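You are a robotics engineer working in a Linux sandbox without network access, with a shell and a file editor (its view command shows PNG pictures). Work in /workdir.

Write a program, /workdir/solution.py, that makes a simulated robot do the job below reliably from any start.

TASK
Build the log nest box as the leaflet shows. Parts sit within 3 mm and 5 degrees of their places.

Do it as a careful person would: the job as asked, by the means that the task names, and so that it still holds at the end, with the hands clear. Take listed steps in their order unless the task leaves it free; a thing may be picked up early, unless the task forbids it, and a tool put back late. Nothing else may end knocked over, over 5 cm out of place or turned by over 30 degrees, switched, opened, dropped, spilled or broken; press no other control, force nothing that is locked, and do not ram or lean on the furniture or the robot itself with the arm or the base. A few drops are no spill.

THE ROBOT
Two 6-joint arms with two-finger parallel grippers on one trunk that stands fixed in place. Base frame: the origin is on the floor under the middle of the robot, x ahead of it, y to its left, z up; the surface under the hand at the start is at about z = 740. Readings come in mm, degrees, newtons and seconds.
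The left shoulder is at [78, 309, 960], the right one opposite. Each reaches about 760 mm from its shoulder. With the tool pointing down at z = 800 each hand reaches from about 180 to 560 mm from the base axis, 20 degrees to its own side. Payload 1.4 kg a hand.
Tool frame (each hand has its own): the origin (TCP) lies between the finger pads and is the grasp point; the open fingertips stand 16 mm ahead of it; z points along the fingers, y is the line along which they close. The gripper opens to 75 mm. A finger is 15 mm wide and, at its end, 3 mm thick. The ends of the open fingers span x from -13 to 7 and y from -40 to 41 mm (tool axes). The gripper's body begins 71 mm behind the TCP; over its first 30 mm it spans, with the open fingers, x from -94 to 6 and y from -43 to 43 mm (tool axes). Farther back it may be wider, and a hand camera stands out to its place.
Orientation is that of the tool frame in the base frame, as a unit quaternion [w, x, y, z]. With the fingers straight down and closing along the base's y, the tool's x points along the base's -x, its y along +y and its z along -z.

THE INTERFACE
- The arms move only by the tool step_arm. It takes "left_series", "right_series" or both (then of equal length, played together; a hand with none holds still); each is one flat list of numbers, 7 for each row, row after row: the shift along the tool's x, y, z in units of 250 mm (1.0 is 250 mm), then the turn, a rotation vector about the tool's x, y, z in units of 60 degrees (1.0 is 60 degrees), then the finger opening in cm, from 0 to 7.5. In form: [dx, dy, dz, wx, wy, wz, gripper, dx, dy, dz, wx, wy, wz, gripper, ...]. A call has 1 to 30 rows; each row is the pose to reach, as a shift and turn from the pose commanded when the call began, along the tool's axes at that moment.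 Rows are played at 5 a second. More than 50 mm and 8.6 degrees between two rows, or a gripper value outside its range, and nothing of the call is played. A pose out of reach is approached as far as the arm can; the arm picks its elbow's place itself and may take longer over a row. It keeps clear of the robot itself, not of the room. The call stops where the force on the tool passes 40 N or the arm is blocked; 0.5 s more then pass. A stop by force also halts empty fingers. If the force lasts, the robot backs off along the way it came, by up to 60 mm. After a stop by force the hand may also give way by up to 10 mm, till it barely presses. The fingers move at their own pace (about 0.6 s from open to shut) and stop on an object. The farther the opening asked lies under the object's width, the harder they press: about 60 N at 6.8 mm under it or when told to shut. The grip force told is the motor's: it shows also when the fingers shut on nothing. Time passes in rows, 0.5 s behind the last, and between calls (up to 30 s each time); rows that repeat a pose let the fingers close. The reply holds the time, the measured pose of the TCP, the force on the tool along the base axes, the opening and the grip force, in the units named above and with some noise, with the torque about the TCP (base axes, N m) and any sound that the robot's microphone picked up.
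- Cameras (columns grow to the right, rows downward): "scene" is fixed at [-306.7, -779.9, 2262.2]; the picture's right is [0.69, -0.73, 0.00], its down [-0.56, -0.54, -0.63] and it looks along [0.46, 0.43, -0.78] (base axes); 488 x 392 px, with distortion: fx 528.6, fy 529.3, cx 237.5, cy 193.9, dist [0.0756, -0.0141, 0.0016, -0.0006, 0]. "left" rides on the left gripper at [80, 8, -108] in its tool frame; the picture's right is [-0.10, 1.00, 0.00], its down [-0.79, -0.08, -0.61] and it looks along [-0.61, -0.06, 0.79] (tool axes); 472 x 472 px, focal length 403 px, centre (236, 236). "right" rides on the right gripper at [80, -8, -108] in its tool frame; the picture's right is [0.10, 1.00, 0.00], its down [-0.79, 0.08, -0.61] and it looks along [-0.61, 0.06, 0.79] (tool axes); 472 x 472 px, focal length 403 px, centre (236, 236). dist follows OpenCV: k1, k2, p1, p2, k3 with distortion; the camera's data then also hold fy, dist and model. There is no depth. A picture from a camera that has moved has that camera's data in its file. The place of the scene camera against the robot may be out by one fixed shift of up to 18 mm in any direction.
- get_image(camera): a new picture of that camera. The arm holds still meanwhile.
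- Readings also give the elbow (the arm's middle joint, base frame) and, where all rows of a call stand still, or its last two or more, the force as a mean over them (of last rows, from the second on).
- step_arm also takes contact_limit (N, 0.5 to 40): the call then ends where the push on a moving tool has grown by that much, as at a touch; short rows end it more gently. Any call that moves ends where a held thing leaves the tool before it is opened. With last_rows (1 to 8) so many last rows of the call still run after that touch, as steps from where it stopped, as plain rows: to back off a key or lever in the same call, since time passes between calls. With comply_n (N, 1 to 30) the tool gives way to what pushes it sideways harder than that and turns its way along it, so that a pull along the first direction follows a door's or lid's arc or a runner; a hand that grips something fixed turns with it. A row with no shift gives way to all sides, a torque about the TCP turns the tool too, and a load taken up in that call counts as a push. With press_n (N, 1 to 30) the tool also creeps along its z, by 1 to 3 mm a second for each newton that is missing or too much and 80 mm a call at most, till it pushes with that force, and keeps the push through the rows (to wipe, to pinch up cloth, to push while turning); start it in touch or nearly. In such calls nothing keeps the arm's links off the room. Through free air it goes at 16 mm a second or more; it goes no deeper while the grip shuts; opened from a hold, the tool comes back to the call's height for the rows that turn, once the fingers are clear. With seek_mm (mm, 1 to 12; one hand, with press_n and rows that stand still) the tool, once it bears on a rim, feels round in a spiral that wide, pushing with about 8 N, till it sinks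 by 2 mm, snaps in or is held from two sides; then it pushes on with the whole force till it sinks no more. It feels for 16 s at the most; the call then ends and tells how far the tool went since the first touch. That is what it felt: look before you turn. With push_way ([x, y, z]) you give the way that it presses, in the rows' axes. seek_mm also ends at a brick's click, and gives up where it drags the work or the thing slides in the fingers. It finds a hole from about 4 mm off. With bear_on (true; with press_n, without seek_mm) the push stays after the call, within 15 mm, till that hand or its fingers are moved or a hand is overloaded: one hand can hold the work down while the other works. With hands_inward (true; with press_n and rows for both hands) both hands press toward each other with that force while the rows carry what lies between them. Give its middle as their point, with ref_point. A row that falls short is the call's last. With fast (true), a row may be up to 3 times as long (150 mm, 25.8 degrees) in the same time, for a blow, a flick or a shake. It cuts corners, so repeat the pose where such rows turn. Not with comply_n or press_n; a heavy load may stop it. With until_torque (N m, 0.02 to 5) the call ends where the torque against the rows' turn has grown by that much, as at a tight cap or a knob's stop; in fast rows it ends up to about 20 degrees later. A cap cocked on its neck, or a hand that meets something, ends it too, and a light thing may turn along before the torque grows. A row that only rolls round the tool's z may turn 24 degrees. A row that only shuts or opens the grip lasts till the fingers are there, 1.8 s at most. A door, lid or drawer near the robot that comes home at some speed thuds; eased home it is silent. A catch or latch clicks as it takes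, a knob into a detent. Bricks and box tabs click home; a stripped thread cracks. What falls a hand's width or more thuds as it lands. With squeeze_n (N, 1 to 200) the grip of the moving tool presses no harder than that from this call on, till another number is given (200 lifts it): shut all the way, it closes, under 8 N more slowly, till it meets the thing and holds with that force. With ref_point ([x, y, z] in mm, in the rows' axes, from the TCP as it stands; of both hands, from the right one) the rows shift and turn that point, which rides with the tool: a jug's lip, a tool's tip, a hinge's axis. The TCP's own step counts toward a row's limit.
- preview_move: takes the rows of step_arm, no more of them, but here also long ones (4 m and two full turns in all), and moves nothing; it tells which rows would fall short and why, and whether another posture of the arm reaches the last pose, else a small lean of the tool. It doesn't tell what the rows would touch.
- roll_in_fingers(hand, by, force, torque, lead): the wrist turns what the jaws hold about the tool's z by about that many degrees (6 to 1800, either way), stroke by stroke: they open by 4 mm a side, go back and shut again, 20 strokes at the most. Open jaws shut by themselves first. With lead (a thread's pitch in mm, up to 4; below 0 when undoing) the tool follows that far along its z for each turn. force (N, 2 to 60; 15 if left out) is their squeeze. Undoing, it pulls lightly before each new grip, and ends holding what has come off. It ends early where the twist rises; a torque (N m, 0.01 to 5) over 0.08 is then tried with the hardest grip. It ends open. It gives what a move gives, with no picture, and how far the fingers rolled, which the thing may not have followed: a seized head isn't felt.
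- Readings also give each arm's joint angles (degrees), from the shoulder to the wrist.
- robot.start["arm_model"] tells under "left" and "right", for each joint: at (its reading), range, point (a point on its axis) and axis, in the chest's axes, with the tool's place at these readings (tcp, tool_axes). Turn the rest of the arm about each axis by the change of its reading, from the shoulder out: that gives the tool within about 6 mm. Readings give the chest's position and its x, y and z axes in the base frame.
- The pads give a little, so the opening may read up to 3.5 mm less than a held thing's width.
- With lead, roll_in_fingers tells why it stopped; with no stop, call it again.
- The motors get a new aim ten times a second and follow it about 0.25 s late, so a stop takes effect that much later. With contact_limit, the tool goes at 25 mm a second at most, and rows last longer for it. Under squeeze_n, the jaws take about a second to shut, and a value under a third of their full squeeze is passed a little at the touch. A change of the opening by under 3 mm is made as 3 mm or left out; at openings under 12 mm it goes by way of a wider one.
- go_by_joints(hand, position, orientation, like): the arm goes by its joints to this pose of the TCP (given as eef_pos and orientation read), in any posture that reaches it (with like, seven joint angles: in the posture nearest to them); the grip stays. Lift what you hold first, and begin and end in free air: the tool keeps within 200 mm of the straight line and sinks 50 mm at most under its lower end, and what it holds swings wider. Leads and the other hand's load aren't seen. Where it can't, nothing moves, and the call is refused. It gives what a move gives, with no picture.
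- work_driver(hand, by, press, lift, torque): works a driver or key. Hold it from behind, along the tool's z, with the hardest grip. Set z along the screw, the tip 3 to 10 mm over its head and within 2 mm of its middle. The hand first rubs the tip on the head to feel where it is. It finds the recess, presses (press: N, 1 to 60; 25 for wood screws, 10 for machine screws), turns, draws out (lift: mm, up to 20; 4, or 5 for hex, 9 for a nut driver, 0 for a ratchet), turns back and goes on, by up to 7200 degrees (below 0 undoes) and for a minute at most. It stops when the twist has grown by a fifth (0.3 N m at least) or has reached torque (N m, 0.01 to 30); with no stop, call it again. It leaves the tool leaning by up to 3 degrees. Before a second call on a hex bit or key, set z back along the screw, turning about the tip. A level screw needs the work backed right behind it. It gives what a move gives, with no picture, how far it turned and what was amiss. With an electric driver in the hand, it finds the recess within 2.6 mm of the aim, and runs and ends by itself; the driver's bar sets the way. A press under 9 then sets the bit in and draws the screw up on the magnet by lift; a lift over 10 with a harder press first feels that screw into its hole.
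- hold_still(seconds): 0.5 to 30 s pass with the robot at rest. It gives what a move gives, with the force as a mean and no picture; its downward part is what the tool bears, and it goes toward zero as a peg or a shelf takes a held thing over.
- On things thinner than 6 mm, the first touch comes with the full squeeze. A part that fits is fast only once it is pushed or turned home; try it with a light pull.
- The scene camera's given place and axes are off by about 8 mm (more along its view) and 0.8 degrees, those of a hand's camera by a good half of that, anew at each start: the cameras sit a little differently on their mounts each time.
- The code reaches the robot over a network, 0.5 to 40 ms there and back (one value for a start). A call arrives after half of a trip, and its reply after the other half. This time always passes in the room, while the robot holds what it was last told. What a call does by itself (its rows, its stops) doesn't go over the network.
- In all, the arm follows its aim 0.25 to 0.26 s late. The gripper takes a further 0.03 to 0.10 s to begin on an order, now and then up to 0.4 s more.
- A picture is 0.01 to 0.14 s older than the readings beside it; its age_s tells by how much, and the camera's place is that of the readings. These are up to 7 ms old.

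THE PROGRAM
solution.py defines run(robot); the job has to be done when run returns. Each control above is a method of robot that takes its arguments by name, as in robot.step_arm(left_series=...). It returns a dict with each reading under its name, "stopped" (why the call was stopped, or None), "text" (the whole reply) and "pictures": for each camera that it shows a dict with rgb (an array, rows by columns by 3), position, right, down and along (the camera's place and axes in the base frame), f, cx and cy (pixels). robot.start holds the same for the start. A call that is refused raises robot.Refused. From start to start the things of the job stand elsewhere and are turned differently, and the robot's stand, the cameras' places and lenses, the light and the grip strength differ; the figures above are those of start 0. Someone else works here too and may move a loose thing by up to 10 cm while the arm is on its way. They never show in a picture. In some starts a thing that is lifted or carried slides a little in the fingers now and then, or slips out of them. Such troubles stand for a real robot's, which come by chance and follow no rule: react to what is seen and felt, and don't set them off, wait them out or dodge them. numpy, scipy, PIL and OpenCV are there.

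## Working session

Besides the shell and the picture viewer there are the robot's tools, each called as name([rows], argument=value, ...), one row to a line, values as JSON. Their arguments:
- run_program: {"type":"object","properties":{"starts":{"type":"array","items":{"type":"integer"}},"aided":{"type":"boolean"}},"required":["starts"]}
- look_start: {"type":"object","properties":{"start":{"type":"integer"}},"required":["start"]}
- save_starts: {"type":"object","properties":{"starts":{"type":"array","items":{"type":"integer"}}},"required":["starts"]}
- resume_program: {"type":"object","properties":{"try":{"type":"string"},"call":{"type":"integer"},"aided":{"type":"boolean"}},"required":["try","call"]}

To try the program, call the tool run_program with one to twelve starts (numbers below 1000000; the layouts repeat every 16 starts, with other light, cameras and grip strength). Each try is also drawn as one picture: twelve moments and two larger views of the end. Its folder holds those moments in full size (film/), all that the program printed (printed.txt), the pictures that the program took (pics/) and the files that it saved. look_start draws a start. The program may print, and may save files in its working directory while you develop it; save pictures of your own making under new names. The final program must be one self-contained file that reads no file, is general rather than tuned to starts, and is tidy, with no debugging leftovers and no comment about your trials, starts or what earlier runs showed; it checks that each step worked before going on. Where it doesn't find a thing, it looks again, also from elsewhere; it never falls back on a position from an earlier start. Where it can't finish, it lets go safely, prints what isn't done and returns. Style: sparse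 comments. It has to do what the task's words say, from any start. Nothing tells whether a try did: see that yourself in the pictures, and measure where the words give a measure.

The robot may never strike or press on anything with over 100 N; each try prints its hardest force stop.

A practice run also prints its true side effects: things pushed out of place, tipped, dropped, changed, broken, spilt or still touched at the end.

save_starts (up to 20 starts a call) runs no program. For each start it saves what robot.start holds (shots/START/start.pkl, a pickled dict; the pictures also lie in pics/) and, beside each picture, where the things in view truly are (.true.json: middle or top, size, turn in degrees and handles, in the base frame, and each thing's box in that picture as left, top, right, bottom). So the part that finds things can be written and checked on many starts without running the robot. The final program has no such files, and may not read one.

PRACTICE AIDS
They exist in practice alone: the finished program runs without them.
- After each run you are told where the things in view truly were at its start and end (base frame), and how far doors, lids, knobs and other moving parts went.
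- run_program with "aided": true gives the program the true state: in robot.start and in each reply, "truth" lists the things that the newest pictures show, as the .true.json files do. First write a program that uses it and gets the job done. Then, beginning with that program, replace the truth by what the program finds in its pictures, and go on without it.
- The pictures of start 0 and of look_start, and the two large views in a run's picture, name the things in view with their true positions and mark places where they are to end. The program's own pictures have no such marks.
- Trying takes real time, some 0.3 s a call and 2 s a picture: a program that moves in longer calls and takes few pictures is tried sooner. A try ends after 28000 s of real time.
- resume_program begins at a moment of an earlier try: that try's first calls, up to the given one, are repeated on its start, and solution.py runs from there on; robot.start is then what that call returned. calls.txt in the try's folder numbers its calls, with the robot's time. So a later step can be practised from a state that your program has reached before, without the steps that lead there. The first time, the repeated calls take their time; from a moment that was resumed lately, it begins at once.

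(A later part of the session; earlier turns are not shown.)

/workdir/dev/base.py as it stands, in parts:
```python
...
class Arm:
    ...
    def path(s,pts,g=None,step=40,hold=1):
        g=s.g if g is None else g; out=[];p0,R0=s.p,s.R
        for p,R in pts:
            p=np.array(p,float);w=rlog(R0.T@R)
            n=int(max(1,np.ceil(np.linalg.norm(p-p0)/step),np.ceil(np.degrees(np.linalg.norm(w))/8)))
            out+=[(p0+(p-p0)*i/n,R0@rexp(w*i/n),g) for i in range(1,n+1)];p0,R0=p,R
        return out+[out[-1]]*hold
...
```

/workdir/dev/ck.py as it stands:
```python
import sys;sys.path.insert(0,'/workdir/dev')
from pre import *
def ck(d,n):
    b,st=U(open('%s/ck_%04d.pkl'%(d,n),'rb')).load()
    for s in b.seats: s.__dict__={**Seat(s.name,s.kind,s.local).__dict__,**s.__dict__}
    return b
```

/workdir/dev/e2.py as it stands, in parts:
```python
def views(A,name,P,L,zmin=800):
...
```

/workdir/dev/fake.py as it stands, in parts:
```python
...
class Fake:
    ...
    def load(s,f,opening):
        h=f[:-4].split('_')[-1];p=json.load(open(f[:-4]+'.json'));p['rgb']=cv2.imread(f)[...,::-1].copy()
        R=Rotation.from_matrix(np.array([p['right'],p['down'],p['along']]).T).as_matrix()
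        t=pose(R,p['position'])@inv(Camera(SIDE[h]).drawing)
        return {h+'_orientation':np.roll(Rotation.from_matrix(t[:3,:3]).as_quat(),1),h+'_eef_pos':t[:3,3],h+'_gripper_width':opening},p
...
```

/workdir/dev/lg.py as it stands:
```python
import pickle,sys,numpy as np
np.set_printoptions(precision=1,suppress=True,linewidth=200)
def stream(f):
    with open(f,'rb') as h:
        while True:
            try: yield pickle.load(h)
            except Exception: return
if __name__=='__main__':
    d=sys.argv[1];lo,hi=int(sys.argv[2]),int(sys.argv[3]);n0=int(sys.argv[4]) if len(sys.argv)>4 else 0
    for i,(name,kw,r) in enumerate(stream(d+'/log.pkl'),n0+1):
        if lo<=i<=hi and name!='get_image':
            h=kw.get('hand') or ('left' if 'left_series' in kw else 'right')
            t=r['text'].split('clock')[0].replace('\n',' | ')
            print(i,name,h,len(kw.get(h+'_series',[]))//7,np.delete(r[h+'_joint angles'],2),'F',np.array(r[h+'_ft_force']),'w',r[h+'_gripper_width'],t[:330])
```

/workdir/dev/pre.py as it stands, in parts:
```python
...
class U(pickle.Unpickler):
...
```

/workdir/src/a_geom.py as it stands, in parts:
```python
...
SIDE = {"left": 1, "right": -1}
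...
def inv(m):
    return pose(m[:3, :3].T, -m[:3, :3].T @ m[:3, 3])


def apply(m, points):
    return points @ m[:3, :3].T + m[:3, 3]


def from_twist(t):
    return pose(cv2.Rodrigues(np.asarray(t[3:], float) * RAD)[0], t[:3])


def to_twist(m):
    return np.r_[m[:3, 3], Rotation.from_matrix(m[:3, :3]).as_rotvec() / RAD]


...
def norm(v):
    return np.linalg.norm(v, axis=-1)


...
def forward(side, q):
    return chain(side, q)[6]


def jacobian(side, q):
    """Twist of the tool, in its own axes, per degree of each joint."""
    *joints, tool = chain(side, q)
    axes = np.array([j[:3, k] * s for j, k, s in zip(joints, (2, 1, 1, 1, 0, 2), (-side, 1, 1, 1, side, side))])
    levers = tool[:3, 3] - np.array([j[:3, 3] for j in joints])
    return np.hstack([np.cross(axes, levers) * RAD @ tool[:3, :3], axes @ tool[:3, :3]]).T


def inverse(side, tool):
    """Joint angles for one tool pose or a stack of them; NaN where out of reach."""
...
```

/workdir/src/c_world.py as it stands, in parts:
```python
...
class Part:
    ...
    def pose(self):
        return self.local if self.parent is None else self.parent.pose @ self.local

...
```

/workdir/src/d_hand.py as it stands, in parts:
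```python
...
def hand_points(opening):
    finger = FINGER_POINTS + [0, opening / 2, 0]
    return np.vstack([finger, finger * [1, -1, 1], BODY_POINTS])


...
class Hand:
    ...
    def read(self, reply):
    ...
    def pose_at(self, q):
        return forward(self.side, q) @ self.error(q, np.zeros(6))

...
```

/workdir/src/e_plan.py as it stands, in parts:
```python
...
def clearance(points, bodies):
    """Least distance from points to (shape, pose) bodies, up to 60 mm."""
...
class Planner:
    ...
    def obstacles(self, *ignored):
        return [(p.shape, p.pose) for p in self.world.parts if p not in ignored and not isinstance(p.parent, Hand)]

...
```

```bash
cd /workdir; sed -n 1,290p src/e_plan.py
```

```text
# ---------------------------------------------------------------- planning

class Seat:
    """Where a part belongs, in the floor's frame, and the seats that carry it."""

    def __init__(self, name, kind, local, below=(), holed=None):
        self.name, self.kind, self.local, self.below, self.holed = name, kind, local, below, holed
        self.part, self.attempts, self.misses, self.checks = None, 0, 0, 1


def make_seats(front):
    """The leaflet's steps. front is the sign of the floor's y at the entrance."""
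    seats, lengthwise = [], turn("z", 90)
    for k in range(4):
        below = seats[-2:]
        seats += [Seat(f"long log {2 * k + i + 1}", "long", shift(s * SHORT_NOTCH, 0, 16 + 27.8 * k) @ lengthwise, below)
                  for i, s in enumerate((1, -1))]
        kind, below = "short" if k < 3 else "gable", seats[-2:]
        seats += [Seat(f"short log {2 * k + i + 1}" if k < 3 else ("plain gable", "holed gable")[i], kind,
                       shift(0, s * LONG_NOTCH, 29.9 + 27.8 * k), below, s == front if k == 3 else None)
                  for i, s in enumerate((-front, front))]
    return seats + [Seat("ridge log", "ridge", shift(z=157.9) @ lengthwise, seats[-2:]),
                    Seat("roof", "roof", shift(z=127.2) @ lengthwise, seats[-2:])]


HOOK_SINK, PRESS_SINK = 5, 18  # how far shut fingers bear down, behind a part or on top of it


class Grasps:
    """Ways to take a kind of part, upright or rolled over: tool poses in the part's frame, cheapest first."""

    # heights of the fingertips and of the part's top there, its width, the opening, offsets along the part, most tilt
    # of a pinch; tilted more, the shut fingers hook over its far edge or press on it
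    SIZES = {("long", 0): (4, 24, 18, 36, (-14, -28, -42), 46), ("long", 90): (3, 14, 28, 44, (-14, -34, 28, -80), 15),
             ("short", 0): (4, 24, 18, 36, (-12, -24, -32), 46), ("short", 90): (3, 14, 28, 44, (-14, -32, 26, -70), 15),
             ("gable", 0): (29, 63, 18, 40, (-20, -30, -50, 50), 46), ("gable", 90): (3, 18, 64.3, 75, (-12, 6), 0),
             ("ridge", 0): (2.5, 14, 14, 33, (-14, -28, -40), 34), ("ridge", 90): (2.5, 11, 17.6, 35, (-14, -36, 30, -80), 15),
             ("ridge", 180): (2.5, 14, 14, 33, (-14, -36, 30, -80), 34),
             ("roof", 0): (66, 85, 14, 32, (-6, -18, -45, -80), 15), ("floor", 0): (18.5, 30, 18, 40, (0, -16, -32), 28)}

    def __init__(self, kind, roll):
        tips, top, self.width, opening, offsets, most = self.SIZES[kind, roll]
        rows = []

        def lowest(m, gap):
            return apply(m, box((-6.2, 6.2), (-gap / 2 - 3, gap / 2 + 3), (16.2,)))[:, 2].min()

        def tool(pitch, tilt):
            lean, far, steep = turn("x", tilt) @ turn("y", -pitch) @ DOWN, np.sign(tilt), abs(tilt)
            if tilt == 0:
                return shift(z=tips - lowest(lean, opening)) @ lean, opening
            if steep > most:
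                hook = shift(0, far * self.width / 2, top) @ lean @ shift(0, far * 14, 8)
                return shift(z=max(0, tips + 1 - lowest(hook, 0))) @ hook, 0
            sink, shy = (0.55, 0.25) if kind == "gable" else (0.125, -0.125)  # a gable must meet the upper finger first
            low, aside = tips - 1 - steep * sink, self.width / 2 + 6 + steep * shy
            gap = (aside + self.width / 2) * np.cos(steep * RAD) + (top - max(low, 0) - 3) * np.sin(steep * RAD) + 8
            near_tip = apply(lean, np.array([0, -far * gap / 2, 16]))
            return shift(0, -far * aside - near_tip[1], low - lowest(lean, gap)) @ lean, gap

        for pitch, tilt in itertools.product((-10, 0, 8, 15, 21, 27, 33, 39, 45),
                                             (0, *np.outer((8, 15, *range(22, 65, 6)), (1, -1)).ravel())):
            (leaning, gap), level = tool(pitch, tilt), tool(pitch, 0)[0]
            pressing = pose(leaning[:3, :3]) @ shift(z=-14)
            pressing = shift(z=top + 4 - lowest(pressing, 0)) @ pressing
            for lane, facing, offset in itertools.product((-LONG_NOTCH, LONG_NOTCH) if kind == "floor" else (0,), (0, 180), offsets):
                cost = abs(pitch - 17) / 14 + 2 * (pitch > 40) + abs(offsets[0] - offset) / 22 + abs(tilt) / 3 + 3 * (tilt != 0)
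                lower = 18 * (kind == "gable" and abs(offset) > 40)
                place = inv(resting(kind, roll)) @ shift(0, lane, -lower) @ turn("z", facing) @ shift(offset)
                lifts = gap > 0 and (kind != "roof" or (offset > -20 and tilt == 0))
                if tilt == 0 or not lower:
                    rows.append((cost + lower / 4, place @ leaning, place @ level, gap, tilt, lifts, HOOK_SINK * (gap == 0)))
                if tilt == 0 and kind in ("long", "short", "ridge"):
                    rows.append((cost + 3, place @ level, place @ level, self.width + 8, 0, lifts, 0))
                if roll and abs(tilt) > 45:
                    rows.append((cost + 8, place @ pressing, place @ level, 0, tilt, False, PRESS_SINK))
        rows.sort(key=lambda r: r[0])
        self.cost, self.tool, self.carrying, self.opening, self.tilt, self.lifts, self.sink = map(np.array, zip(*rows))
        self.level = self.lifts & (self.tilt == 0)


GRASPS = {key: Grasps(*key) for key in Grasps.SIZES}
HALF_TURN = turn("z", 180)
TWINS = {"long": resting("long", 180), "short": resting("short", 180), "gable": HALF_TURN, "ridge": HALF_TURN}
HOVER = {"long": 36, "short": 36, "gable": 36, "ridge": 43, "roof": 40}
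BACK_OFF = {"long": 52, "short": 52, "gable": 58, "ridge": 45, "roof": 45, "floor": 50}


class Plan:
    """One hand takes one part with one grasp and brings it to a goal pose."""

    def __init__(self, hand, part, grasps, index):
        self.hand, self.part, self.cost, self.goal = hand, part, grasps.cost[index], None
        self.tool, self.opening, self.tilt = grasps.tool[index], grasps.opening[index], grasps.tilt[index]
        self.carrying, self.width, self.sink = grasps.carrying[index], grasps.width, grasps.sink[index]


def clearance(points, bodies):
    """Least distance from points to (shape, pose) bodies, up to 60 mm."""
    points, least = points.reshape(-1, 3), 60.0
    for shape, m in bodies:
        near = points[norm(points - apply(m, shape.centre)) < norm(shape.size) / 2 + 60]
        if len(near):
            least = min(least, shape.distance(apply(inv(m), near)).min())
    return least


def clear_of_trunk(side, tools):
    """Whether the wrist and the camera keep off the plate that carries the arms."""
    wrist, camera = (tools[..., :3, :] @ [x, 0, z, 1] for x, z in ((-44, -100), (90, -115)))
    return ((wrist[..., 0] > np.interp(wrist[..., 2], (890, 950, 1000), (244, 230, 150))) & (tools[..., 1, 3] * side > -170) &
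            (camera[..., 0] > np.interp(camera[..., 2], (875, 900), (186, 90))) &
            ((norm((camera - axis_of(side))[..., :2]) > 128) | (camera[..., 2] > 1030)))


class Planner:
    def __init__(self, world, hands):
        self.world, self.hands = world, hands
        self.daring = 0  # grows while parts lie too close together for any grasp

    def obstacles(self, *ignored):
        return [(p.shape, p.pose) for p in self.world.parts if p not in ignored and not isinstance(p.parent, Hand)]

    @staticmethod
    def reaches(hand, tools, room):
        """Which of many nearby tool poses a hand reaches, allowing for its error about there."""
        raw = inverse(hand.side, tools)
        fine = joint_room(raw) > -12
        sample = raw[fine.argmax()] if fine.any() else hand.joints
        tools = forward(hand.side, sample) @ inv(hand.pose_at(sample)) @ tools
        return (joint_room(inverse(hand.side, tools)) > room - 4) & clear_of_trunk(hand.side, tools)

    def can_work(self, hand, tool, away, opening, bodies, room, daring=0):
        """Whether a hand can come to a pose from a pose farther away without touching anything."""
        ends = np.array([hand.solve(tool), hand.solve(away)])
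        if (joint_room(ends) < [room, 2]).any() or not all(clear_of_trunk(hand.side, forward(hand.side, q)) for q in ends):
            return False
        points, elbow, wrist = swept([away, *between(away, tool, 18)], hand_points(opening)), *chain(hand.side, ends[0])[2:4]
        body = points[:, -len(BODY_POINTS):]
        return (clearance(points, bodies) > 2.5 + 7 * abs(tool[2, 1]) - daring and clearance(body, bodies) > 9 and
                clearance(np.linspace(elbow[:3, 3], wrist[:3, 3], 9), bodies) > 55 and
                body[..., 2].min() > TABLE + 10 and self.world.clear_of_leaflet(body, 0).all())

    def takes(self, hand, part, bodies=None, at=None, allowed=True):
        """Plans for taking a part, cheapest first."""
        grasps, built = part.grasps, isinstance(part.parent, Part) and at is None
        for other, tool in part.shunned if at is None else ():
            allowed = allowed & ((other is not hand) | (np.abs(grasps.tool - tool)[:, :3] * [1, 1, 1, 0.01] > 0.13).any((1, 2)))
        at = part.pose if at is None else at
        bodies = self.obstacles(part) if bodies is None else bodies
        if built:
            bodies = [b for b in bodies if norm(apply(inv(b[1]), part.middle)[:2]) > 12]
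        options = np.flatnonzero(self.reaches(hand, at @ grasps.tool, 5) & allowed)
        for i in np.r_[options[:40], options[40::max(1, len(options) // 40)]]:
            tool = at @ grasps.tool[i]
            away = shift(z=BACK_OFF[part.kind]) @ tool if built else tool @ shift(z=-BACK_OFF[part.kind])
            if self.can_work(hand, tool, away, grasps.opening[i], bodies, 5, self.daring):
                yield Plan(hand, part, grasps, i)

    def can_seat(self, hand, kind, tool, bodies, room):
        return self.can_work(hand, tool, shift(z=HOVER[kind]) @ tool, GRASPS[kind, 0].width + 12, bodies, room)

    def seating_grasps(self, hand, kind, goal, bodies, room):
        """The grasps with which a hand can put a part at a goal pose, either way round."""
        grasps = GRASPS[kind, 0]
        fine = np.zeros(len(grasps.cost), bool)
        for end in (goal, goal @ HALF_TURN):
            for i in np.flatnonzero(grasps.level & self.reaches(hand, end @ grasps.tool, room) & (grasps.cost < 4))[:16]:
                fine[i] |= self.can_seat(hand, kind, end @ grasps.tool[i], bodies, room)
        return fine

    def transfer(self, part, goal, bodies):
        """The cheapest plan that brings a part straight to a goal pose, or to that pose turned half round."""
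        best, grasps = None, part.grasps
        for hand, end in itertools.product(self.hands, (goal, goal @ HALF_TURN)):
            allowed = grasps.level & self.reaches(hand, end @ grasps.tool, 6)
            for plan in self.takes(hand, part, allowed=allowed) if allowed.any() else ():
                if self.can_seat(hand, part.kind, end @ plan.tool, bodies, 6):
                    plan.goal, plan.cost = end, plan.cost + abs(hand.solve(end @ plan.tool)[5]) / 90
                    best = plan if best is None or plan.cost < best.cost else best
                    break
        return best

    def meeting(self, giver, part, hold, margin):
        """How a fallen part, held with the tool at a pose in its frame, can pass to the other hand a quarter turn round.

        Gives that hand's plan, whose goal is the pose where they meet, and the half turn that the part is counted with.
        """
        taker, grasps, bodies = giver.other, GRASPS[part.kind, part.roll - 90], self.obstacles(part)
        angles = RNG.uniform((-180, -60, -35), (180, 60, 35), (6000, 3))
        tools = poses_of(Rotation.from_euler("ZXY", angles, degrees=True), RNG.uniform((300, -190, 880), (540, 190, 1010), (6000, 3))) @ DOWN
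        room = joint_room(inverse(giver.side, tools))
        fine = (room > 12) & clear_of_trunk(giver.side, tools) & (np.abs(angles[:, 1]) > 25)
        tools, room, options = tools[fine], room[fine], []
        crowding = sum(np.exp(-norm(tools[:, :2, 3] - m[:2, 3]) / 120) * 6 for shape, m in bodies if shape is SHAPES["floor"])
        for twin, i in itertools.product((np.eye(4), TWINS[part.kind]), np.flatnonzero(grasps.level & (grasps.opening > grasps.width + 10))):
            others = tools @ (inv(hold) @ twin @ grasps.tool[i])
            least = np.minimum(room, joint_room(inverse(taker.side, others))) if len(tools) else room
            apart = ((tools - others) @ [-44, 0, -166, 1])[:, 1] * giver.side
            cost = np.where((least > 12) & (apart > 130) & clear_of_trunk(taker.side, others), crowding - np.minimum(least, 30) / 4, np.inf)
            options += [(cost[k] + grasps.cost[i], k, i, twin) for k in np.argsort(cost)[:2] if cost[k] < np.inf]
        for _, k, i, twin in sorted(options, key=lambda option: option[0]):
            at, plan = tools[k] @ inv(hold), Plan(taker, part, grasps, i)
            plan.tool = twin @ plan.tool
            other, back = at @ plan.tool, shift(z=-BACK_OFF[part.kind])
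            if all(clearance(swept([a, *between(a, a @ back, 18)], hand_points(opening)), hand_bodies(b, width)) > margin for a, opening, b, width in (
                    (other, plan.opening, tools[k], part.grasps.width), (tools[k], part.grasps.width + 14, other, plan.width))):
                if (clearance(apply(at, part.shape.skin), bodies) > 30 and self.can_work(taker, other, other @ back, plan.opening, bodies, 8)
                        and self.can_work(giver, tools[k], tools[k] @ back, 75, bodies, 8)):
                    plan.goal = at
                    return plan, twin

    def giving_grasps(self, hand, part):
        """The grasps of a fallen part from which a hand can pass it on."""
        grasps, fine = part.grasps, np.zeros(len(part.grasps.cost), bool)
        for i in np.flatnonzero(grasps.level & (grasps.cost < 3)):
            fine[i] = self.meeting(hand, part, grasps.tool[i], 10) is not None
        return fine

    def room_round(self, part, poses, keep_out=()):
        """Distance from a part, at each of some poses on the table, to the nearest other thing or edge."""
        world, size = self.world, np.abs(part.rest[:3, :3]) @ part.shape.size
        room = depth_in((world.inland > 0) & (opened(world.foreign > 0, 2, 2) == 0) & ~world.footprints([*self.obstacles(part), *keep_out]))
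        lanes = (0,) if size[1] < 30 else np.linspace(-1, 1, 5) * (size[1] / 2 - 9)
        points = apply(inv(part.rest), box(np.linspace(-1, 1, 7) * (size[0] / 2 - 6), lanes, (0,)))
        return room[world.cell_of(swept(poses, points))].min(1)

    def spots(self, part, keep_out=()):
        """Free places on the table for a part, as poses, and the room round each."""
        xy = self.world.cells[(self.world.inland > 25) & (self.world.cells[..., 0] < 650)]
        poses = np.tile([on_table(0, 0, yaw) @ part.rest for yaw in range(0, 360, 15)], (len(xy), 1, 1))
        poses[:, :2, 3] += np.repeat(xy, 24, 0)
        room = self.room_round(part, poses, keep_out)
        return poses[room > 21], room[room > 21]

    def parking(self, part, holds, wish, keep_out):
        """The best (cost, pose) on the table for a part, for each (hand, tool pose in the part's frame) that holds it."""
        (spots, room), bodies = self.spots(part, keep_out), self.obstacles(part)
        promising = wish.promising(spots) if wish else np.ones(len(spots), bool)
        for hand, tool in holds:
            q, radius = inverse(hand.side, spots @ tool), norm(spots[:, :2, 3] - axis_of(hand.side)[:2])
            cost = (norm(spots[:, :3, 3] - part.middle) / 400 + np.abs(radius - 370) / 150 + 2 * np.exp((21 - room) / 14) +
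                    np.abs(q[:, 5]) / 70 + RNG.random(len(q)) * 0.3)
            order = np.flatnonzero((joint_room(q) > 8) & promising & clear_of_trunk(hand.side, spots @ tool))
            order = order[np.argsort(cost[order])][np.unique(np.geomspace(1, len(order), 40).astype(int)) - 1] if len(order) else []
            yield next(((cost[k], spots[k]) for k in order if self.can_work(
                hand, spots[k] @ tool, spots[k] @ tool @ shift(z=-55), min(part.grasps.width + 18, 75), bodies, 5)
                and (wish is None or wish.holds(spots[k]))), None)

    def place_for(self, hand, wish, keep_out):
        """A place for the held part, and its pose against that place when let go: level if possible, else on one end."""
        part = hand.held
        for angle, terms in itertools.product((0, 5, -5, 14, -14, 28, -28), ((wish, keep_out), (None, keep_out), (None, ()))):
            m = turn("y", angle) @ part.rest
            lean = inv(part.rest) @ shift(z=-apply(m, part.shape.corners)[:, 2].min()) @ m
            found = next(self.parking(part, [(hand, lean @ inv(part.local))], *terms))
            if found:
                return found[1], lean
        return None, None

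    def route(self, hand, goal):
        """A joint path to a goal that keeps the hand, and what it holds, clear of everything."""
        points = hand_points(max(hand.opening, hand.grip))[::2]
        if hand.held:
            points = np.vstack([points, apply(hand.held.local, hand.held.shape.skin)])
        bodies, best = self.obstacles(), None
        if not hand.other.parked:
            bodies += hand_bodies(hand.other.pose, hand.other.opening) + [(p.shape, p.pose) for p in [hand.other.held] if p]
        errors = [hand.error(q, np.zeros(6)) for q in (hand.joints, goal)]

        def room_at(poses):
            cloud = swept(poses, points)
            return min(clearance(cloud, bodies), cloud[..., 2].min() - TABLE + 4)

        wanted = min(18, room_at([hand.pose]) - 2, room_at([hand.pose_at(goal)]) - 2)
        for height, swing in [(h, None) for h in (0, 815, 850, 885, 920, 955, 985, 1010)] + list(itertools.product((1035, 1070), (None, 0, 1))):
            up, down = [hand.joints, *self.raised(hand, hand.joints, height)], [goal, *self.raised(hand, goal, height)]
            ends = up[-1], down[-1]
            stops = up + ([] if swing is None else [np.r_[ends[swing][0], ends[1 - swing][1:]]]) + down[::-1]
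            qs = np.vstack([np.linspace(a, b, int(np.abs(a - b).max() / 2.5) + 2) for a, b in zip(stops, stops[1:])])
            share = np.abs(qs - qs[0]).sum(1) / (np.abs(qs - qs[0]).sum(1) + np.abs(qs - goal).sum(1) + 1e-9)
            room = room_at([forward(hand.side, q) @ errors[int(s > 0.5)] for q, s in zip(qs, share)])
            if best is None or room > best[0] + 1:
                best = (room, stops[1:])
            if room >= wanted:
                break
        note('route', hand.name, 'h', height, 'room %.0f wanted %.0f' % (best[0], wanted)) if best[0] < wanted else 0  #D
        return best[1]

    @staticmethod
```

```bash
cd /workdir; python3 dev/vw.py runs/021_start112 3 1.1 361 364 366; cat > /tmp/t3.py <<'E'
import sys;sys.path.insert(0,'/workdir/dev')
from ck import *
from lg import stream
np.set_printoptions(precision=1,suppress=True,linewidth=200)
b=ck('runs/021_start112',364);h=b.hands[1];w=b.world
print(h.joints,h.aim,h.sag,h.lag,w.errors[h.side][:6])
print(h.pose[:3,3],h.reading[:3,3])
for i,(name,kw,o) in enumerate(stream('runs/021_start112/log.pkl')):
    if i+1==365: rows=np.reshape(kw['right_series'],(-1,7));break
m0=forward(h.side,h.aim);qs=[h.aim]+[inverse(h.side,m0@from_twist(r[:6]*np.repeat([250,60],3))) for r in rows]
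bodies=b.planner.obstacles();pts=hand_points(36)
e=w.errors[h.side].copy()
for a,c in zip(qs[:4],qs[1:5]):
  for t in np.linspace(0,1,5)[:-1]:
    q=a+(c-a)*t
    w.errors[h.side]=e;m=h.pose_at(q);c1=clearance(apply(m,pts),bodies)
    w.errors[h.side]=e*(np.arange(len(e))>=6);m2=h.pose_at(q);c2=clearance(apply(m2,pts),bodies)
    print(q,m[:3,3],'%.1f'%c1,m2[:3,3],'%.1f'%c2)
E
python3 /tmp/t3.py
```

```text
[ 29.2  64.9  25.   74.7  61.8 -58.4] [ 29.2  64.2  27.2  73.2  61.6 -58.6] [ 0.1  0.2 -0.   0.2  0.2  0. ] [ 0.  -0.7  1.  -1.  -0.  -0.4] [-9.5 -5.3 -7.8  1.5 -1.  -1. ]
[518.6  18.  909. ] [513.1   5.9 896.4]
[ 29.2  64.2  27.2  73.2  61.6 -58.6] [519.   18.3 906.2] 35.3 [513.6  14.2 894.7] 26.2
[ 28.3  63.7  28.5  72.5  62.1 -57.6] [523.6   9.7 904.6] 33.7 [518.1   5.7 893.1] 22.9
[ 27.4  63.2  29.7  71.7  62.6 -56.6] [528.    0.9 902.9] 32.2 [522.3  -3.  891.5] 21.4
[ 26.5  62.7  31.   71.   63.  -55.6] [532.2  -7.9 901.3] 30.6 [526.3 -11.7 889.9] 19.8
[ 25.6  62.2  32.3  70.3  63.5 -54.7] [536.2 -16.7 899.6] 29.0 [530.1 -20.4 888.3] 18.3
[ 24.7  61.7  33.5  69.6  64.  -53.7] [540.  -25.7 897.9] 27.4 [533.7 -29.3 886.7] 16.8
[ 23.8  61.2  34.8  68.9  64.5 -52.7] [543.5 -34.7 896.3] 25.7 [537.  -38.1 885.1] 15.2
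[ 22.9  60.7  36.   68.2  64.9 -51.7] [546.8 -43.8 894.6] 24.2 [540.2 -47.1 883.5] 13.7
[ 22.   60.2  37.3  67.5  65.4 -50.8] [549.9 -52.9 892.9] 23.6 [543.1 -56.1 881.9] 12.3
[ 21.1  59.7  38.5  66.8  65.9 -49.8] [552.8 -62.1 891.2] 24.5 [545.8 -65.1 880.3] 15.2
[ 20.2  59.2  39.8  66.1  66.4 -48.8] [555.4 -71.3 889.5] 28.7 [548.3 -74.1 878.6] 20.5
[ 19.3  58.7  41.   65.4  66.8 -47.9] [557.9 -80.5 887.9] 34.2 [550.6 -83.2 877. ] 27.3
[ 18.4  58.2  42.3  64.7  67.3 -46.9] [560.1 -89.8 886.2] 41.1 [552.6 -92.3 875.4] 34.1
[ 17.5  57.8  43.5  64.   67.8 -45.9] [562.  -99.1 884.5] 47.9 [ 554.5 -101.5  873.7] 41.1
[ 16.7  57.3  44.8  63.3  68.3 -44.9] [ 563.8 -108.5  882.8] 54.8 [ 556.1 -110.6  872.1] 47.9
[ 15.8  56.8  46.   62.6  68.7 -44. ] [ 565.3 -117.8  881.1] 60.0 [ 557.5 -119.7  870.5] 54.7
```

View /workdir/v/a.png

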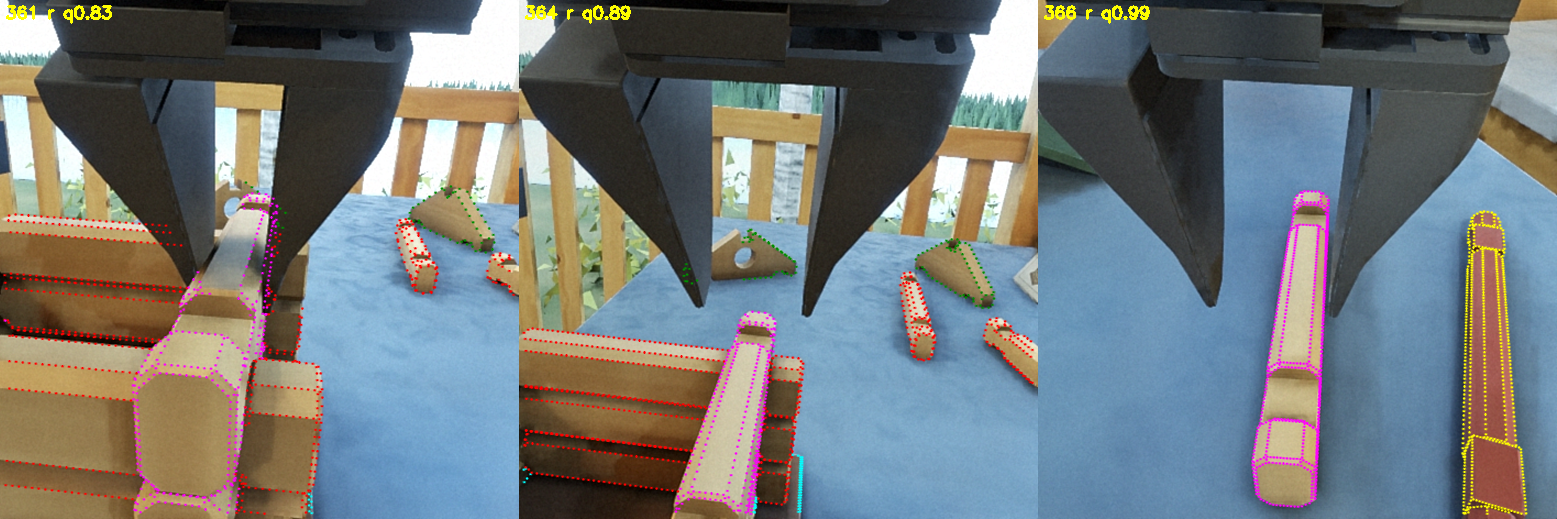

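```bash
cd /workdir; cat >> /tmp/t3.py <<'E'
J=jacobian(h.side,h.joints);print(np.round(J,2));print(np.linalg.lstsq(J*[[1],[1],[1],[5],[5],[5]],e[:6]*[1,1,1,5,5,5],rcond=None)[0])
for k in range(6):
    W=np.array([1,1,1,5,5,5]);a=J[:,k]*W;c=a@(e[:6]*W)/(a@a);print(k,round(c,2),e[:6]-c*J[:,k])
E
python3 /tmp/t3.py | tail -13; for d in runs/01[6-9]* runs/021*; do [ -f $d/notes.txt ] && awk -v d=$d '$2=="locate" && $4-$3>0.15 {print d,$0}' $d/notes.txt; done | cut -c1-150 | tail -60
```

```text
[[-6.8  5.3  3.9  2.   2.5 -0. ]
 [ 5.1  0.9  2.6  3.6 -1.5  0.8]
 [ 4.3  7.5  3.5 -0.3 -0.7  0. ]
 [-0.5 -0.8 -0.8 -0.8  0.5  0. ]
 [ 0.   0.5  0.5  0.5  0.8 -0. ]
 [-0.8  0.5  0.5  0.5 -0.   1. ]]
[ 0.1  0.8 -4.   1.1  0.   0. ]
0 0.05 [-9.1 -5.6 -8.   1.5 -1.  -1. ]
1 -1.49 [-1.6 -4.   3.4  0.4 -0.3 -0.3]
2 -2.18 [-1.1  0.5 -0.1 -0.1  0.1  0. ]
3 -2.04 [-5.3  2.1 -8.5 -0.  -0.  -0.1]
4 -0.32 [-8.7 -5.8 -8.   1.7 -0.7 -1. ]
5 -1.15 [-9.5 -4.4 -7.8  1.5 -1.   0.1]
runs/016_start18 96 locate 0.10 0.47 [34.9  1.  20.9  0.   6.2 -0.6]
runs/017_start29 346 locate 0.12 0.49 [ 6.6 -6.8  9.2  1.7  1.3 -0.5]
runs/017_start39 370 locate 0.09 0.41 [ -9.2  -6.6 -10.3   2.1  -2.   -0.4]
runs/017_start55 310 locate 0.11 0.53 [-5.7 -6.  -8.4  1.8 -1.2 -0.5]
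runs/019_start66 440 locate 0.11 0.31 [  4.8 -20.7   7.8   1.6   0.1  -0.8]
runs/021_start112 364 locate 0.19 0.55 [-9.7 -5.6 -7.1  1.5 -0.9 -1.1]
runs/021_start119 251 locate 0.18 0.50 [  7.2 -13.4  10.4   1.9   0.4  -1.1]
runs/021_start119 291 locate 0.13 0.61 [  6.6 -18.5   4.4   2.1   0.5  -0.9]
```

```bash
cd /workdir; sed -n '/^class Camera/,/^class View/p' src/b_view.py | head -40; cat > /tmp/t4.py <<'E'
import sys;sys.path.insert(0,'/workdir/dev')
from lib import *
from lg import stream
np.set_printoptions(precision=1,suppress=True,linewidth=200)
for d,mark in (('021_start112',364),('021_start119',251),('021_start119',291),('017_start29',346),('017_start39',370),('017_start55',310)):
    if not os.path.exists('runs/%s/log.pkl'%d): print('no',d);continue
    last={};out=[];prev={}
    for i,(name,kw,o) in enumerate(e for e in stream('runs/%s/log.pkl'%d) if not isinstance(e[2],str)):
        for h in SIDE:
            if h+'_eef_pos' in o:
                prev[h]=last.get(h);last[h]=(pose(Rotation.from_quat(np.roll(o[h+'_orientation'],-1)).as_matrix(),o[h+'_eef_pos']),o[h+'_joint angles'],o['clock'])
        if name=='get_image':
            h=kw['camera'];p=o['pictures'][h]
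            c=apply(inv(last[h][0]),np.array(p['position']));out.append((i+1,h,c,last[h][1],p['age_s'],prev[h] and prev[h][1]))
    for h in SIDE:
        med=np.median([o[2] for o in out if o[1]==h],0)
        for o in out:
            if o[1]==h and (norm(o[2]-med)>1.5 or o[0]==mark): print(d,o[0],'*'*(o[0]==mark),h,o[2]-med,o[3],o[4],o[5])
E
python3 /tmp/t4.py
```

```text
class Camera:
    """A hand camera: where it sits on the tool, and its colour cast."""

    def __init__(self, side):
        along, right = np.array([-0.6085, -0.059 * side, 0.7914]), np.array([-0.0965 * side, 0.9953, 0])
        along /= norm(along)
        right -= along * (along @ right)
        right /= norm(right)
        self.side = side
        self.drawing = pose(np.array([right, np.cross(along, right), along]).T, (80, 7.7 * side, -107.7))
        self.mount = self.drawing
        self.cast, self.cast_weight = np.zeros(2), 0

    def colours(self, rgb, gripper):
        """Name each pixel's colour. The cast is guessed from the grey gripper, then learnt from the blue table."""
        chroma = chroma_of(cv2.GaussianBlur(rgb, (0, 0), 0.8))
        if not self.cast_weight:
            self.cast = np.median(chroma[~grow(~gripper, 12)], 0) - GRIPPER_CHROMA
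        offsets, cast = chroma[::4, ::4].reshape(-1, 2) - CHROMA[BLUE], self.cast
        for _ in range(2):
            near = offsets[norm(offsets - cast) < 0.14]
            cast = np.median(near, 0) if len(near) else cast
        if len(near) > 1500:
            self.cast_weight += len(near)
            self.cast = self.cast + (cast - self.cast) * len(near) / self.cast_weight
        u, v = np.moveaxis(chroma - self.cast, 2, 0)
        hue, strength = np.arctan2(-v, u) / RAD, np.hypot(u, v)
        colour = np.full(u.shape, OTHER, np.uint8)
        colour[(v - u > 0.33) & (v > 0.08)] = BLUE
        colour[(hue > 45) & (hue < 115) & (strength > 0.08)] = WOOD
        colour[(hue > 0) & (hue <= 45) & (strength > 0.1)] = BROWN
        colour[(hue > -30) & (hue <= 16) & (strength > 0.32)] = RED
        colour[(u < -0.17) & (v < 0.07)] = GREEN
        return colour

    def finger_edges(self, view, opening, mount):
        lines = []
        for s in (-1, 1):
            outline = (FINGER + [0, opening / 2, 0]) * [1, s, 1]
            lines += zip(outline, outline[1:], (22, 4, 1, 8, 16, 2))
021_start112 364 * right [-0.2 -0.8 -0.6] [29.2, 64.8, 0.0, 25.2, 74.6, 61.8, -58.4] 0.034 [29.3, 61.0, 0.0, 44.2, 59.2, 61.8, -58.4]
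021_start119 251 * left [-0.3  0.8  0.3] [9.1, 72.1, 0.0, 32.4, 76.6, 62.2, -84.2] 0.024 [-22.7, 0.6, 0.0, 105.2, 64.9, 103.1, 8.4]
021_start119 550  left [ 0.4  1.7 -0.3] [28.8, 35.4, 0.0, 76.8, 43.7, 119.1, -101.9] 0.032 [27.6, 42.2, 0.0, 73.2, 69.1, 126.7, -44.7]
021_start119 644  left [-0.3  1.5  0.1] [3.9, 60.8, 0.0, 35.8, 67.4, 97.1, -104.9] 0.031 [32.1, 32.4, 0.0, 81.1, 56.2, 106.3, -25.4]
021_start119 291 * left [0.3 0.6 0.4] [9.1, 64.9, 0.0, 51.8, 29.5, 61.3, -81.6] 0.035 [11.8, 79.5, 0.0, 30.2, 36.5, 62.8, -79.4]
021_start119 550  left [ 0.4  1.7 -0.3] [28.8, 35.4, 0.0, 76.8, 43.7, 119.1, -101.9] 0.032 [27.6, 42.2, 0.0, 73.2, 69.1, 126.7, -44.7]
021_start119 644  left [-0.3  1.5  0.1] [3.9, 60.8, 0.0, 35.8, 67.4, 97.1, -104.9] 0.031 [32.1, 32.4, 0.0, 81.1, 56.2, 106.3, -25.4]
017_start29 218  left [0.6 2.3 2.3] [7.6, 71.4, 0.0, 29.8, 76.6, 104.4, 91.3] 0.025 [7.6, 71.7, 0.0, 29.8, 75.3, 104.4, 91.4]
017_start29 346 * left [-0.6 -0.2  0.6] [29.0, 52.9, 0.0, 31.2, 79.6, 74.1, -56.8] 0.05 [29.2, 48.6, 0.0, 51.7, 66.9, 74.1, -56.8]
017_start39 24  left [ 1.1 -1.1 -0.2] [7.9, 47.2, 0.0, 55.3, 70.1, 106.9, 107.3] 0.016 [-22.0, -2.4, 0.0, 102.4, 79.7, 90.2, 0.2]
017_start39 103  left [0.8 1.3 0. ] [14.8, 60.0, 0.0, 53.8, 58.2, 76.1, -79.4] 0.041 [15.9, 65.7, 0.0, 53.0, 52.7, 76.1, -78.3]
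017_start39 165  left [1.  1.2 0.1] [11.7, 67.3, 0.0, 43.2, 52.4, 72.0, -78.8] 0.019 [12.8, 75.3, 0.0, 36.6, 50.1, 72.1, -77.6]
017_start39 370 * left [-0.1 -0.2  0. ] [42.6, 61.7, 0.0, 26.1, 84.6, 99.0, 40.4] 0.028 [42.8, 57.2, 0.0, 45.5, 69.1, 99.0, 40.5]
017_start39 456  left [ 0.9  1.4 -0.4] [40.1, 33.2, 0.0, 70.7, 70.0, 77.6, -50.4] 0.04 [40.0, 33.0, 0.0, 71.1, 69.7, 77.4, -50.7]
017_start55 310 * right [-0.1 -0.1 -0.3] [31.1, 62.6, 0.0, 26.9, 85.1, 78.2, -57.8] 0.033 [31.1, 58.5, 0.0, 45.8, 69.8, 78.2, -57.7]
```

```bash
cd /workdir; ls -d runs/0*/pre | wc -l; ls -d runs/0*/pre | cut -c6-8 | uniq -c; df -h /workdir | tail -1; cat > /tmp/t5.py <<'E'
import sys,glob;sys.path.insert(0,'/workdir/dev')
from pre import *
from lg import stream
rows=[]
for d in sys.argv[2:]:
    V={v[0]:v for v in stream(d+'/views.pkl')}
    J={};hist={'left':[],'right':[]}
    for i,(name,kw,o) in enumerate(e for e in stream(d+'/log.pkl') if not isinstance(e[2],str)):
        if name=='get_image':
            J[i+1]=hist[kw['camera']][-2:]
        else:
            for h in SIDE:
                if h+'_series' in kw or kw.get('hand')==h: hist[h].append((np.delete(o[h+'_joint angles'],2),len(kw.get(h+'_series',[]))//7,name))
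    for n in sorted(V):
        f='%s/pre/%04d.z'%(d,n)
        if not os.path.exists(f) or n<14 or V[n][3]<0.6 or len(J.get(n,[]))<2: continue
        h,pic=U(io.BytesIO(zlib.decompress(open(f,'rb').read()))).load()
        w=h.world;w.errors[h.side][:6]=0
        t=to_twist(inv(h.pose)@V[n][2]@inv(h.camera.mount))
        rows.append((d,n,h.side,h.joints,h.lag,t,jacobian(h.side,h.joints),J[n],h.held is not None,h.pose))
pickle.dump(rows,open(sys.argv[1],'wb'))
E
(python3 /tmp/t5.py /tmp/r1.pkl runs/021_start* &  python3 /tmp/t5.py /tmp/r2.pkl runs/019_start* ; wait); ls -la /tmp/r?.pkl
```

```text
74
      6 010
      4 012
      6 013
      1 014
     10 015
     10 016
     12 017
      1 018
     12 019
     12 021
/dev/vda        252G   34G   48G  42% /
-rw-r--r-- 1 agent agent 2128967 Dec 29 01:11 /tmp/r1.pkl
-rw-r--r-- 1 agent agent 2267539 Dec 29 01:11 /tmp/r2.pkl
```

```bash
cd /workdir; cat > /tmp/t6.py <<'E'
import pickle,numpy as np
np.set_printoptions(precision=1,suppress=True,linewidth=200)
R=pickle.load(open('/tmp/r1.pkl','rb'))+pickle.load(open('/tmp/r2.pkl','rb'))
W=np.array([1,1,1,5,5,5]);out=[]
for d,n,side,q,lag,t,J,h,held,m in R:
    a=J[:,2]*W;c=a@(t*W)/(a@a);res=np.linalg.norm(t*W-c*a)
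    out.append((c,res,q[2],h[1][0][2]-h[0][0][2],h[1][1],q[1]))
o=np.array(out);print(len(o),np.percentile(o[:,0],[0.1,0.5,1,5,50,95,99,99.5,99.9]))
for i in np.argsort(o[:,0])[:28]: print(R[i][0][5:],R[i][1],o[i],R[i][3],R[i][8])
for i in np.argsort(-o[:,0])[:8]: print(R[i][0][5:],R[i][1],o[i],R[i][3],R[i][8])
for lo,hi in ((0,25),(25,30),(30,35),(35,40),(40,50),(50,70),(70,140)):
    s=(o[:,2]>=lo)&(o[:,2]<hi);print(lo,hi,s.sum(),np.round(np.percentile(o[s,0],[1,5,50,95,99]),2).tolist() if s.any() else '')
E
python3 /tmp/t6.py
```

```text
4810 [-0.7 -0.3 -0.3 -0.1 -0.   0.1  0.4  0.6  1.7]
021_start119 26 [ -4.9   5.4  27.4 -55.5   7.   61.5] [ 33.5  61.5  27.4  81.8 112.   57.3] False
021_start119 22 [ -2.6  12.5  82.  -20.2  10.   32.8] [12.3 32.8 82.  33.2 82.  25.2] False
021_start112 364 [ -2.2   1.4  25.  -19.    4.   64.9] [ 29.2  64.9  25.   74.7  61.8 -58.4] False
021_start132 597 [ -1.6   0.8  30.7 -19.7   4.   55. ] [ 21.7  55.   30.7  82.   61.8 -62.1] False
019_start71 772 [ -1.1   2.1  33.4 -68.5  12.   64.6] [  3.1  64.6  33.4  36.4 113.  -11.1] False
021_start119 24 [-0.6 14.4 83.   1.1  6.  29.4] [ 37.5  29.4  83.   53.5 106.1  18.8] False
019_start69 228 [-0.6  1.5 84.3 -0.2 25.  51.8] [ 20.9  51.8  84.3  17.3  38.2 -48. ] True
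019_start71 632 [ -0.5   1.6  29.8 -63.1  12.   62.1] [-22.5  62.1  29.8  50.9  86.8   3.3] False
021_start114 21 [ -0.5   1.8 117.6  33.8   6.   16.7] [ -8.   16.7 117.6  61.8  55.3   4.4] False
019_start69 222 [-0.5  1.7 84.2  0.1  9.  50.5] [ 21.3  50.5  84.2  18.9  40.3 -49.1] True
019_start69 225 [-0.5  1.9 84.6  0.2  9.  50.3] [ 21.3  50.3  84.6  18.5  40.4 -49. ] True
019_start73 17 [ -0.5   2.1  60.4 -10.6   5.   31.5] [15.4 31.5 60.4 80.2 90.2  0.4] False
019_start69 209 [-0.4  1.3 83.4  0.1  9.  50.8] [ 21.4  50.8  83.4  20.   40.6 -49.5] True
019_start69 219 [-0.4  1.2 84.   0.5  9.  50.6] [ 21.2  50.6  84.   19.1  40.2 -49.1] True
021_start119 206 [ -0.4   1.4  33.  -53.4   6.   58.2] [19.3 58.2 33.  80.5 89.5  4.3] False
021_start119 757 [ -0.4   0.9  34.6 -68.1  11.   63.2] [ -9.7  63.2  34.6  42.6 106.3 -23.9] False
019_start78 260 [-0.4  1.7 49.5  4.4  9.  58.6] [ 40.2  58.6  49.5  58.2  73.2 -50. ] True
019_start69 216 [-0.4  1.4 83.7  0.2  9.  50.7] [ 21.2  50.7  83.7  19.2  40.1 -48.8] True
019_start74 17 [ -0.4   3.5  61.  -10.3   5.   31. ] [15.3 31.  61.  80.3 90.   0.1] False
019_start67 43 [ -0.4   2.3 107.2   3.2   8.   18.9] [  9.6  18.9 107.2  72.6  99.5  46. ] False
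019_start69 196 [-0.3  2.8 73.5  2.3 25.  53.6] [ 25.1  53.6  73.5  33.5  51.2 -52.7] True
019_start70 33 [ -0.3   1.9  82.2 -12.9   6.   31.3] [-28.3  31.3  82.2  72.5 123.   48. ] False
019_start69 212 [-0.3  1.2 83.1 -0.3 25.  51.3] [ 21.1  51.3  83.1  19.1  38.9 -48.1] True
019_start76 181 [ -0.3   2.8 129.8  27.2  17.   12.7] [ 17.9  12.7 129.8  38.6 102.4 104.3] False
019_start65 100 [ -0.3   0.9 134.9   8.4  13.  -10.1] [-25.5 -10.1 134.9  62.4  54.7  50.9] False
021_start114 496 [-0.3  1.  55.7  0.  19.  62.5] [ 10.1  62.5  55.7  33.6  65.2 -70.6] False
019_start74 28 [-0.3  3.2 86.8 -0.1 14.  30.2] [   9.9   30.2   86.8   80.4   53.1 -105.8] False
021_start119 17 [-0.3  2.8 63.1 -9.3  5.  30. ] [15.2 30.  63.1 79.  90.1  0.3] False
021_start119 253 [ 2.8  4.4 30.5 -1.8 10.  74.2] [  4.1  74.2  30.5  76.3  49.7 -88.8] False
019_start66 440 [ 2.7 11.  30.1  6.9  4.  73.9] [  9.3  73.9  30.1  71.3  63.5 -83.3] False
021_start119 251 [  2.7   3.8  32.1 -72.8  25.   72.2] [  9.1  72.2  32.1  76.8  62.2 -84.3] False
021_start119 291 [ 2.4  3.4 51.7 21.6  4.  64.9] [  9.1  64.9  51.7  29.4  61.3 -81.6] False
021_start119 32 [  1.8   3.6  67.1 -22.5   6.   39. ] [40.4 39.  67.1 67.4 62.3 46.4] False
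021_start119 192 [  1.7   2.5  45.  -35.1   7.   53.5] [51.3 53.5 45.  77.6 99.3 90.4] False
021_start119 412 [  1.7   2.5  29.4 -51.   13.   62.9] [ 45.3  62.9  29.4  76.3 117.1 -40.4] False
021_start119 258 [ 1.3  3.2 31.9 -5.7  4.  73. ] [  5.5  73.   31.9  75.7  50.5 -87.9] True
0 25 3 [-0.12, -0.1, 0.07, 0.22, 0.24]
25 30 30 [-4.1, -1.44, -0.0, 0.24, 1.25]
30 35 84 [-1.15, -0.25, 0.01, 0.55, 2.7]
35 40 132 [-0.24, -0.14, -0.0, 0.2, 0.42]
40 50 421 [-0.22, -0.12, -0.01, 0.14, 0.36]
50 70 874 [-0.24, -0.14, -0.0, 0.11, 0.32]
70 140 3177 [-0.24, -0.13, 0.0, 0.13, 0.36]
```

```bash
cd /workdir; sed -n 1,32p runs/021_start119/notes.txt | cut -c1-200; python3 dev/vw.py runs/021_start119 4 0.8 17-35
```

```text
19 checkpoint t=62 cpu=8 clock=22
19 checkpoint t=62 cpu=8 clock=22
19 search ['long', 'short', 'gable'] 8 leads 306 cells
22 search ['long', 'short', 'gable'] 8 leads 309 cells
24 search ['long', 'short', 'gable'] 7 leads 306 cells
26 search ['long', 'short', 'gable'] 7 leads 284 cells
28 search ['long', 'short', 'gable'] 5 leads 353 cells
30 search ['long', 'short', 'gable'] 4 leads 302 cells
32 search ['long', 'short', 'gable'] 6 leads 276 cells
35 search ['long', 'short', 'gable'] 6 leads 272 cells
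37 search ['long', 'short', 'gable'] 5 leads 261 cells
39 search ['long', 'short', 'gable'] 5 leads 261 cells
41 search ['long', 'short', 'gable'] 4 leads 260 cells
44 search ['long', 'short', 'gable'] 4 leads 260 cells
46 search ['long', 'short', 'gable'] 4 leads 347 cells
48 search ['long', 'short', 'gable'] 5 leads 289 cells
50 search ['long', 'short', 'gable'] 7 leads 257 cells
52 search ['long', 'short', 'gable'] 6 leads 243 cells
54 site [415.  40.] 9.235714285714286 now 107.15022408722454 [ 628.2 -114.9  755. ]
54 relocate long [341.9 188.8 754. ] ('left', 0, 1.3)
56 approach long miss [ 2.7 -0.8 -1.2  0.6  0.2 -0.4] seen 330 q 0.78 0.89
57 at grasp [-1.1  0.9 -0.4  0.1  0.2  0.1]
58 pinch width 17.3 tilt 0 pitch 15
60 in hand [0.3 0.4 0.4 1.  0.1 0.2] seen 340 q 0.63 w 17.3
66 set down long True [454.3 284.7 754. ] q 0.79 wish True
66 search ['long', 'short', 'gable', 'roof'] 9 leads 317 cells
68 search ['long', 'short', 'gable', 'roof'] 10 leads 306 cells
70 relocate long [487.6 163.  754. ] ('left', 0, 1.6)
72 search ['long', 'short', 'gable', 'roof'] 12 leads 418 cells
74 search ['long', 'short', 'gable', 'roof'] 11 leads 381 cells
77 relocate ridge [489.2 -65.3 748.8] ('right', 0, 2.2)
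79 approach ridge miss [ 0.   1.4  0.3  0.1 -0.2 -0.1] seen 290 q 0.92 0.93
```

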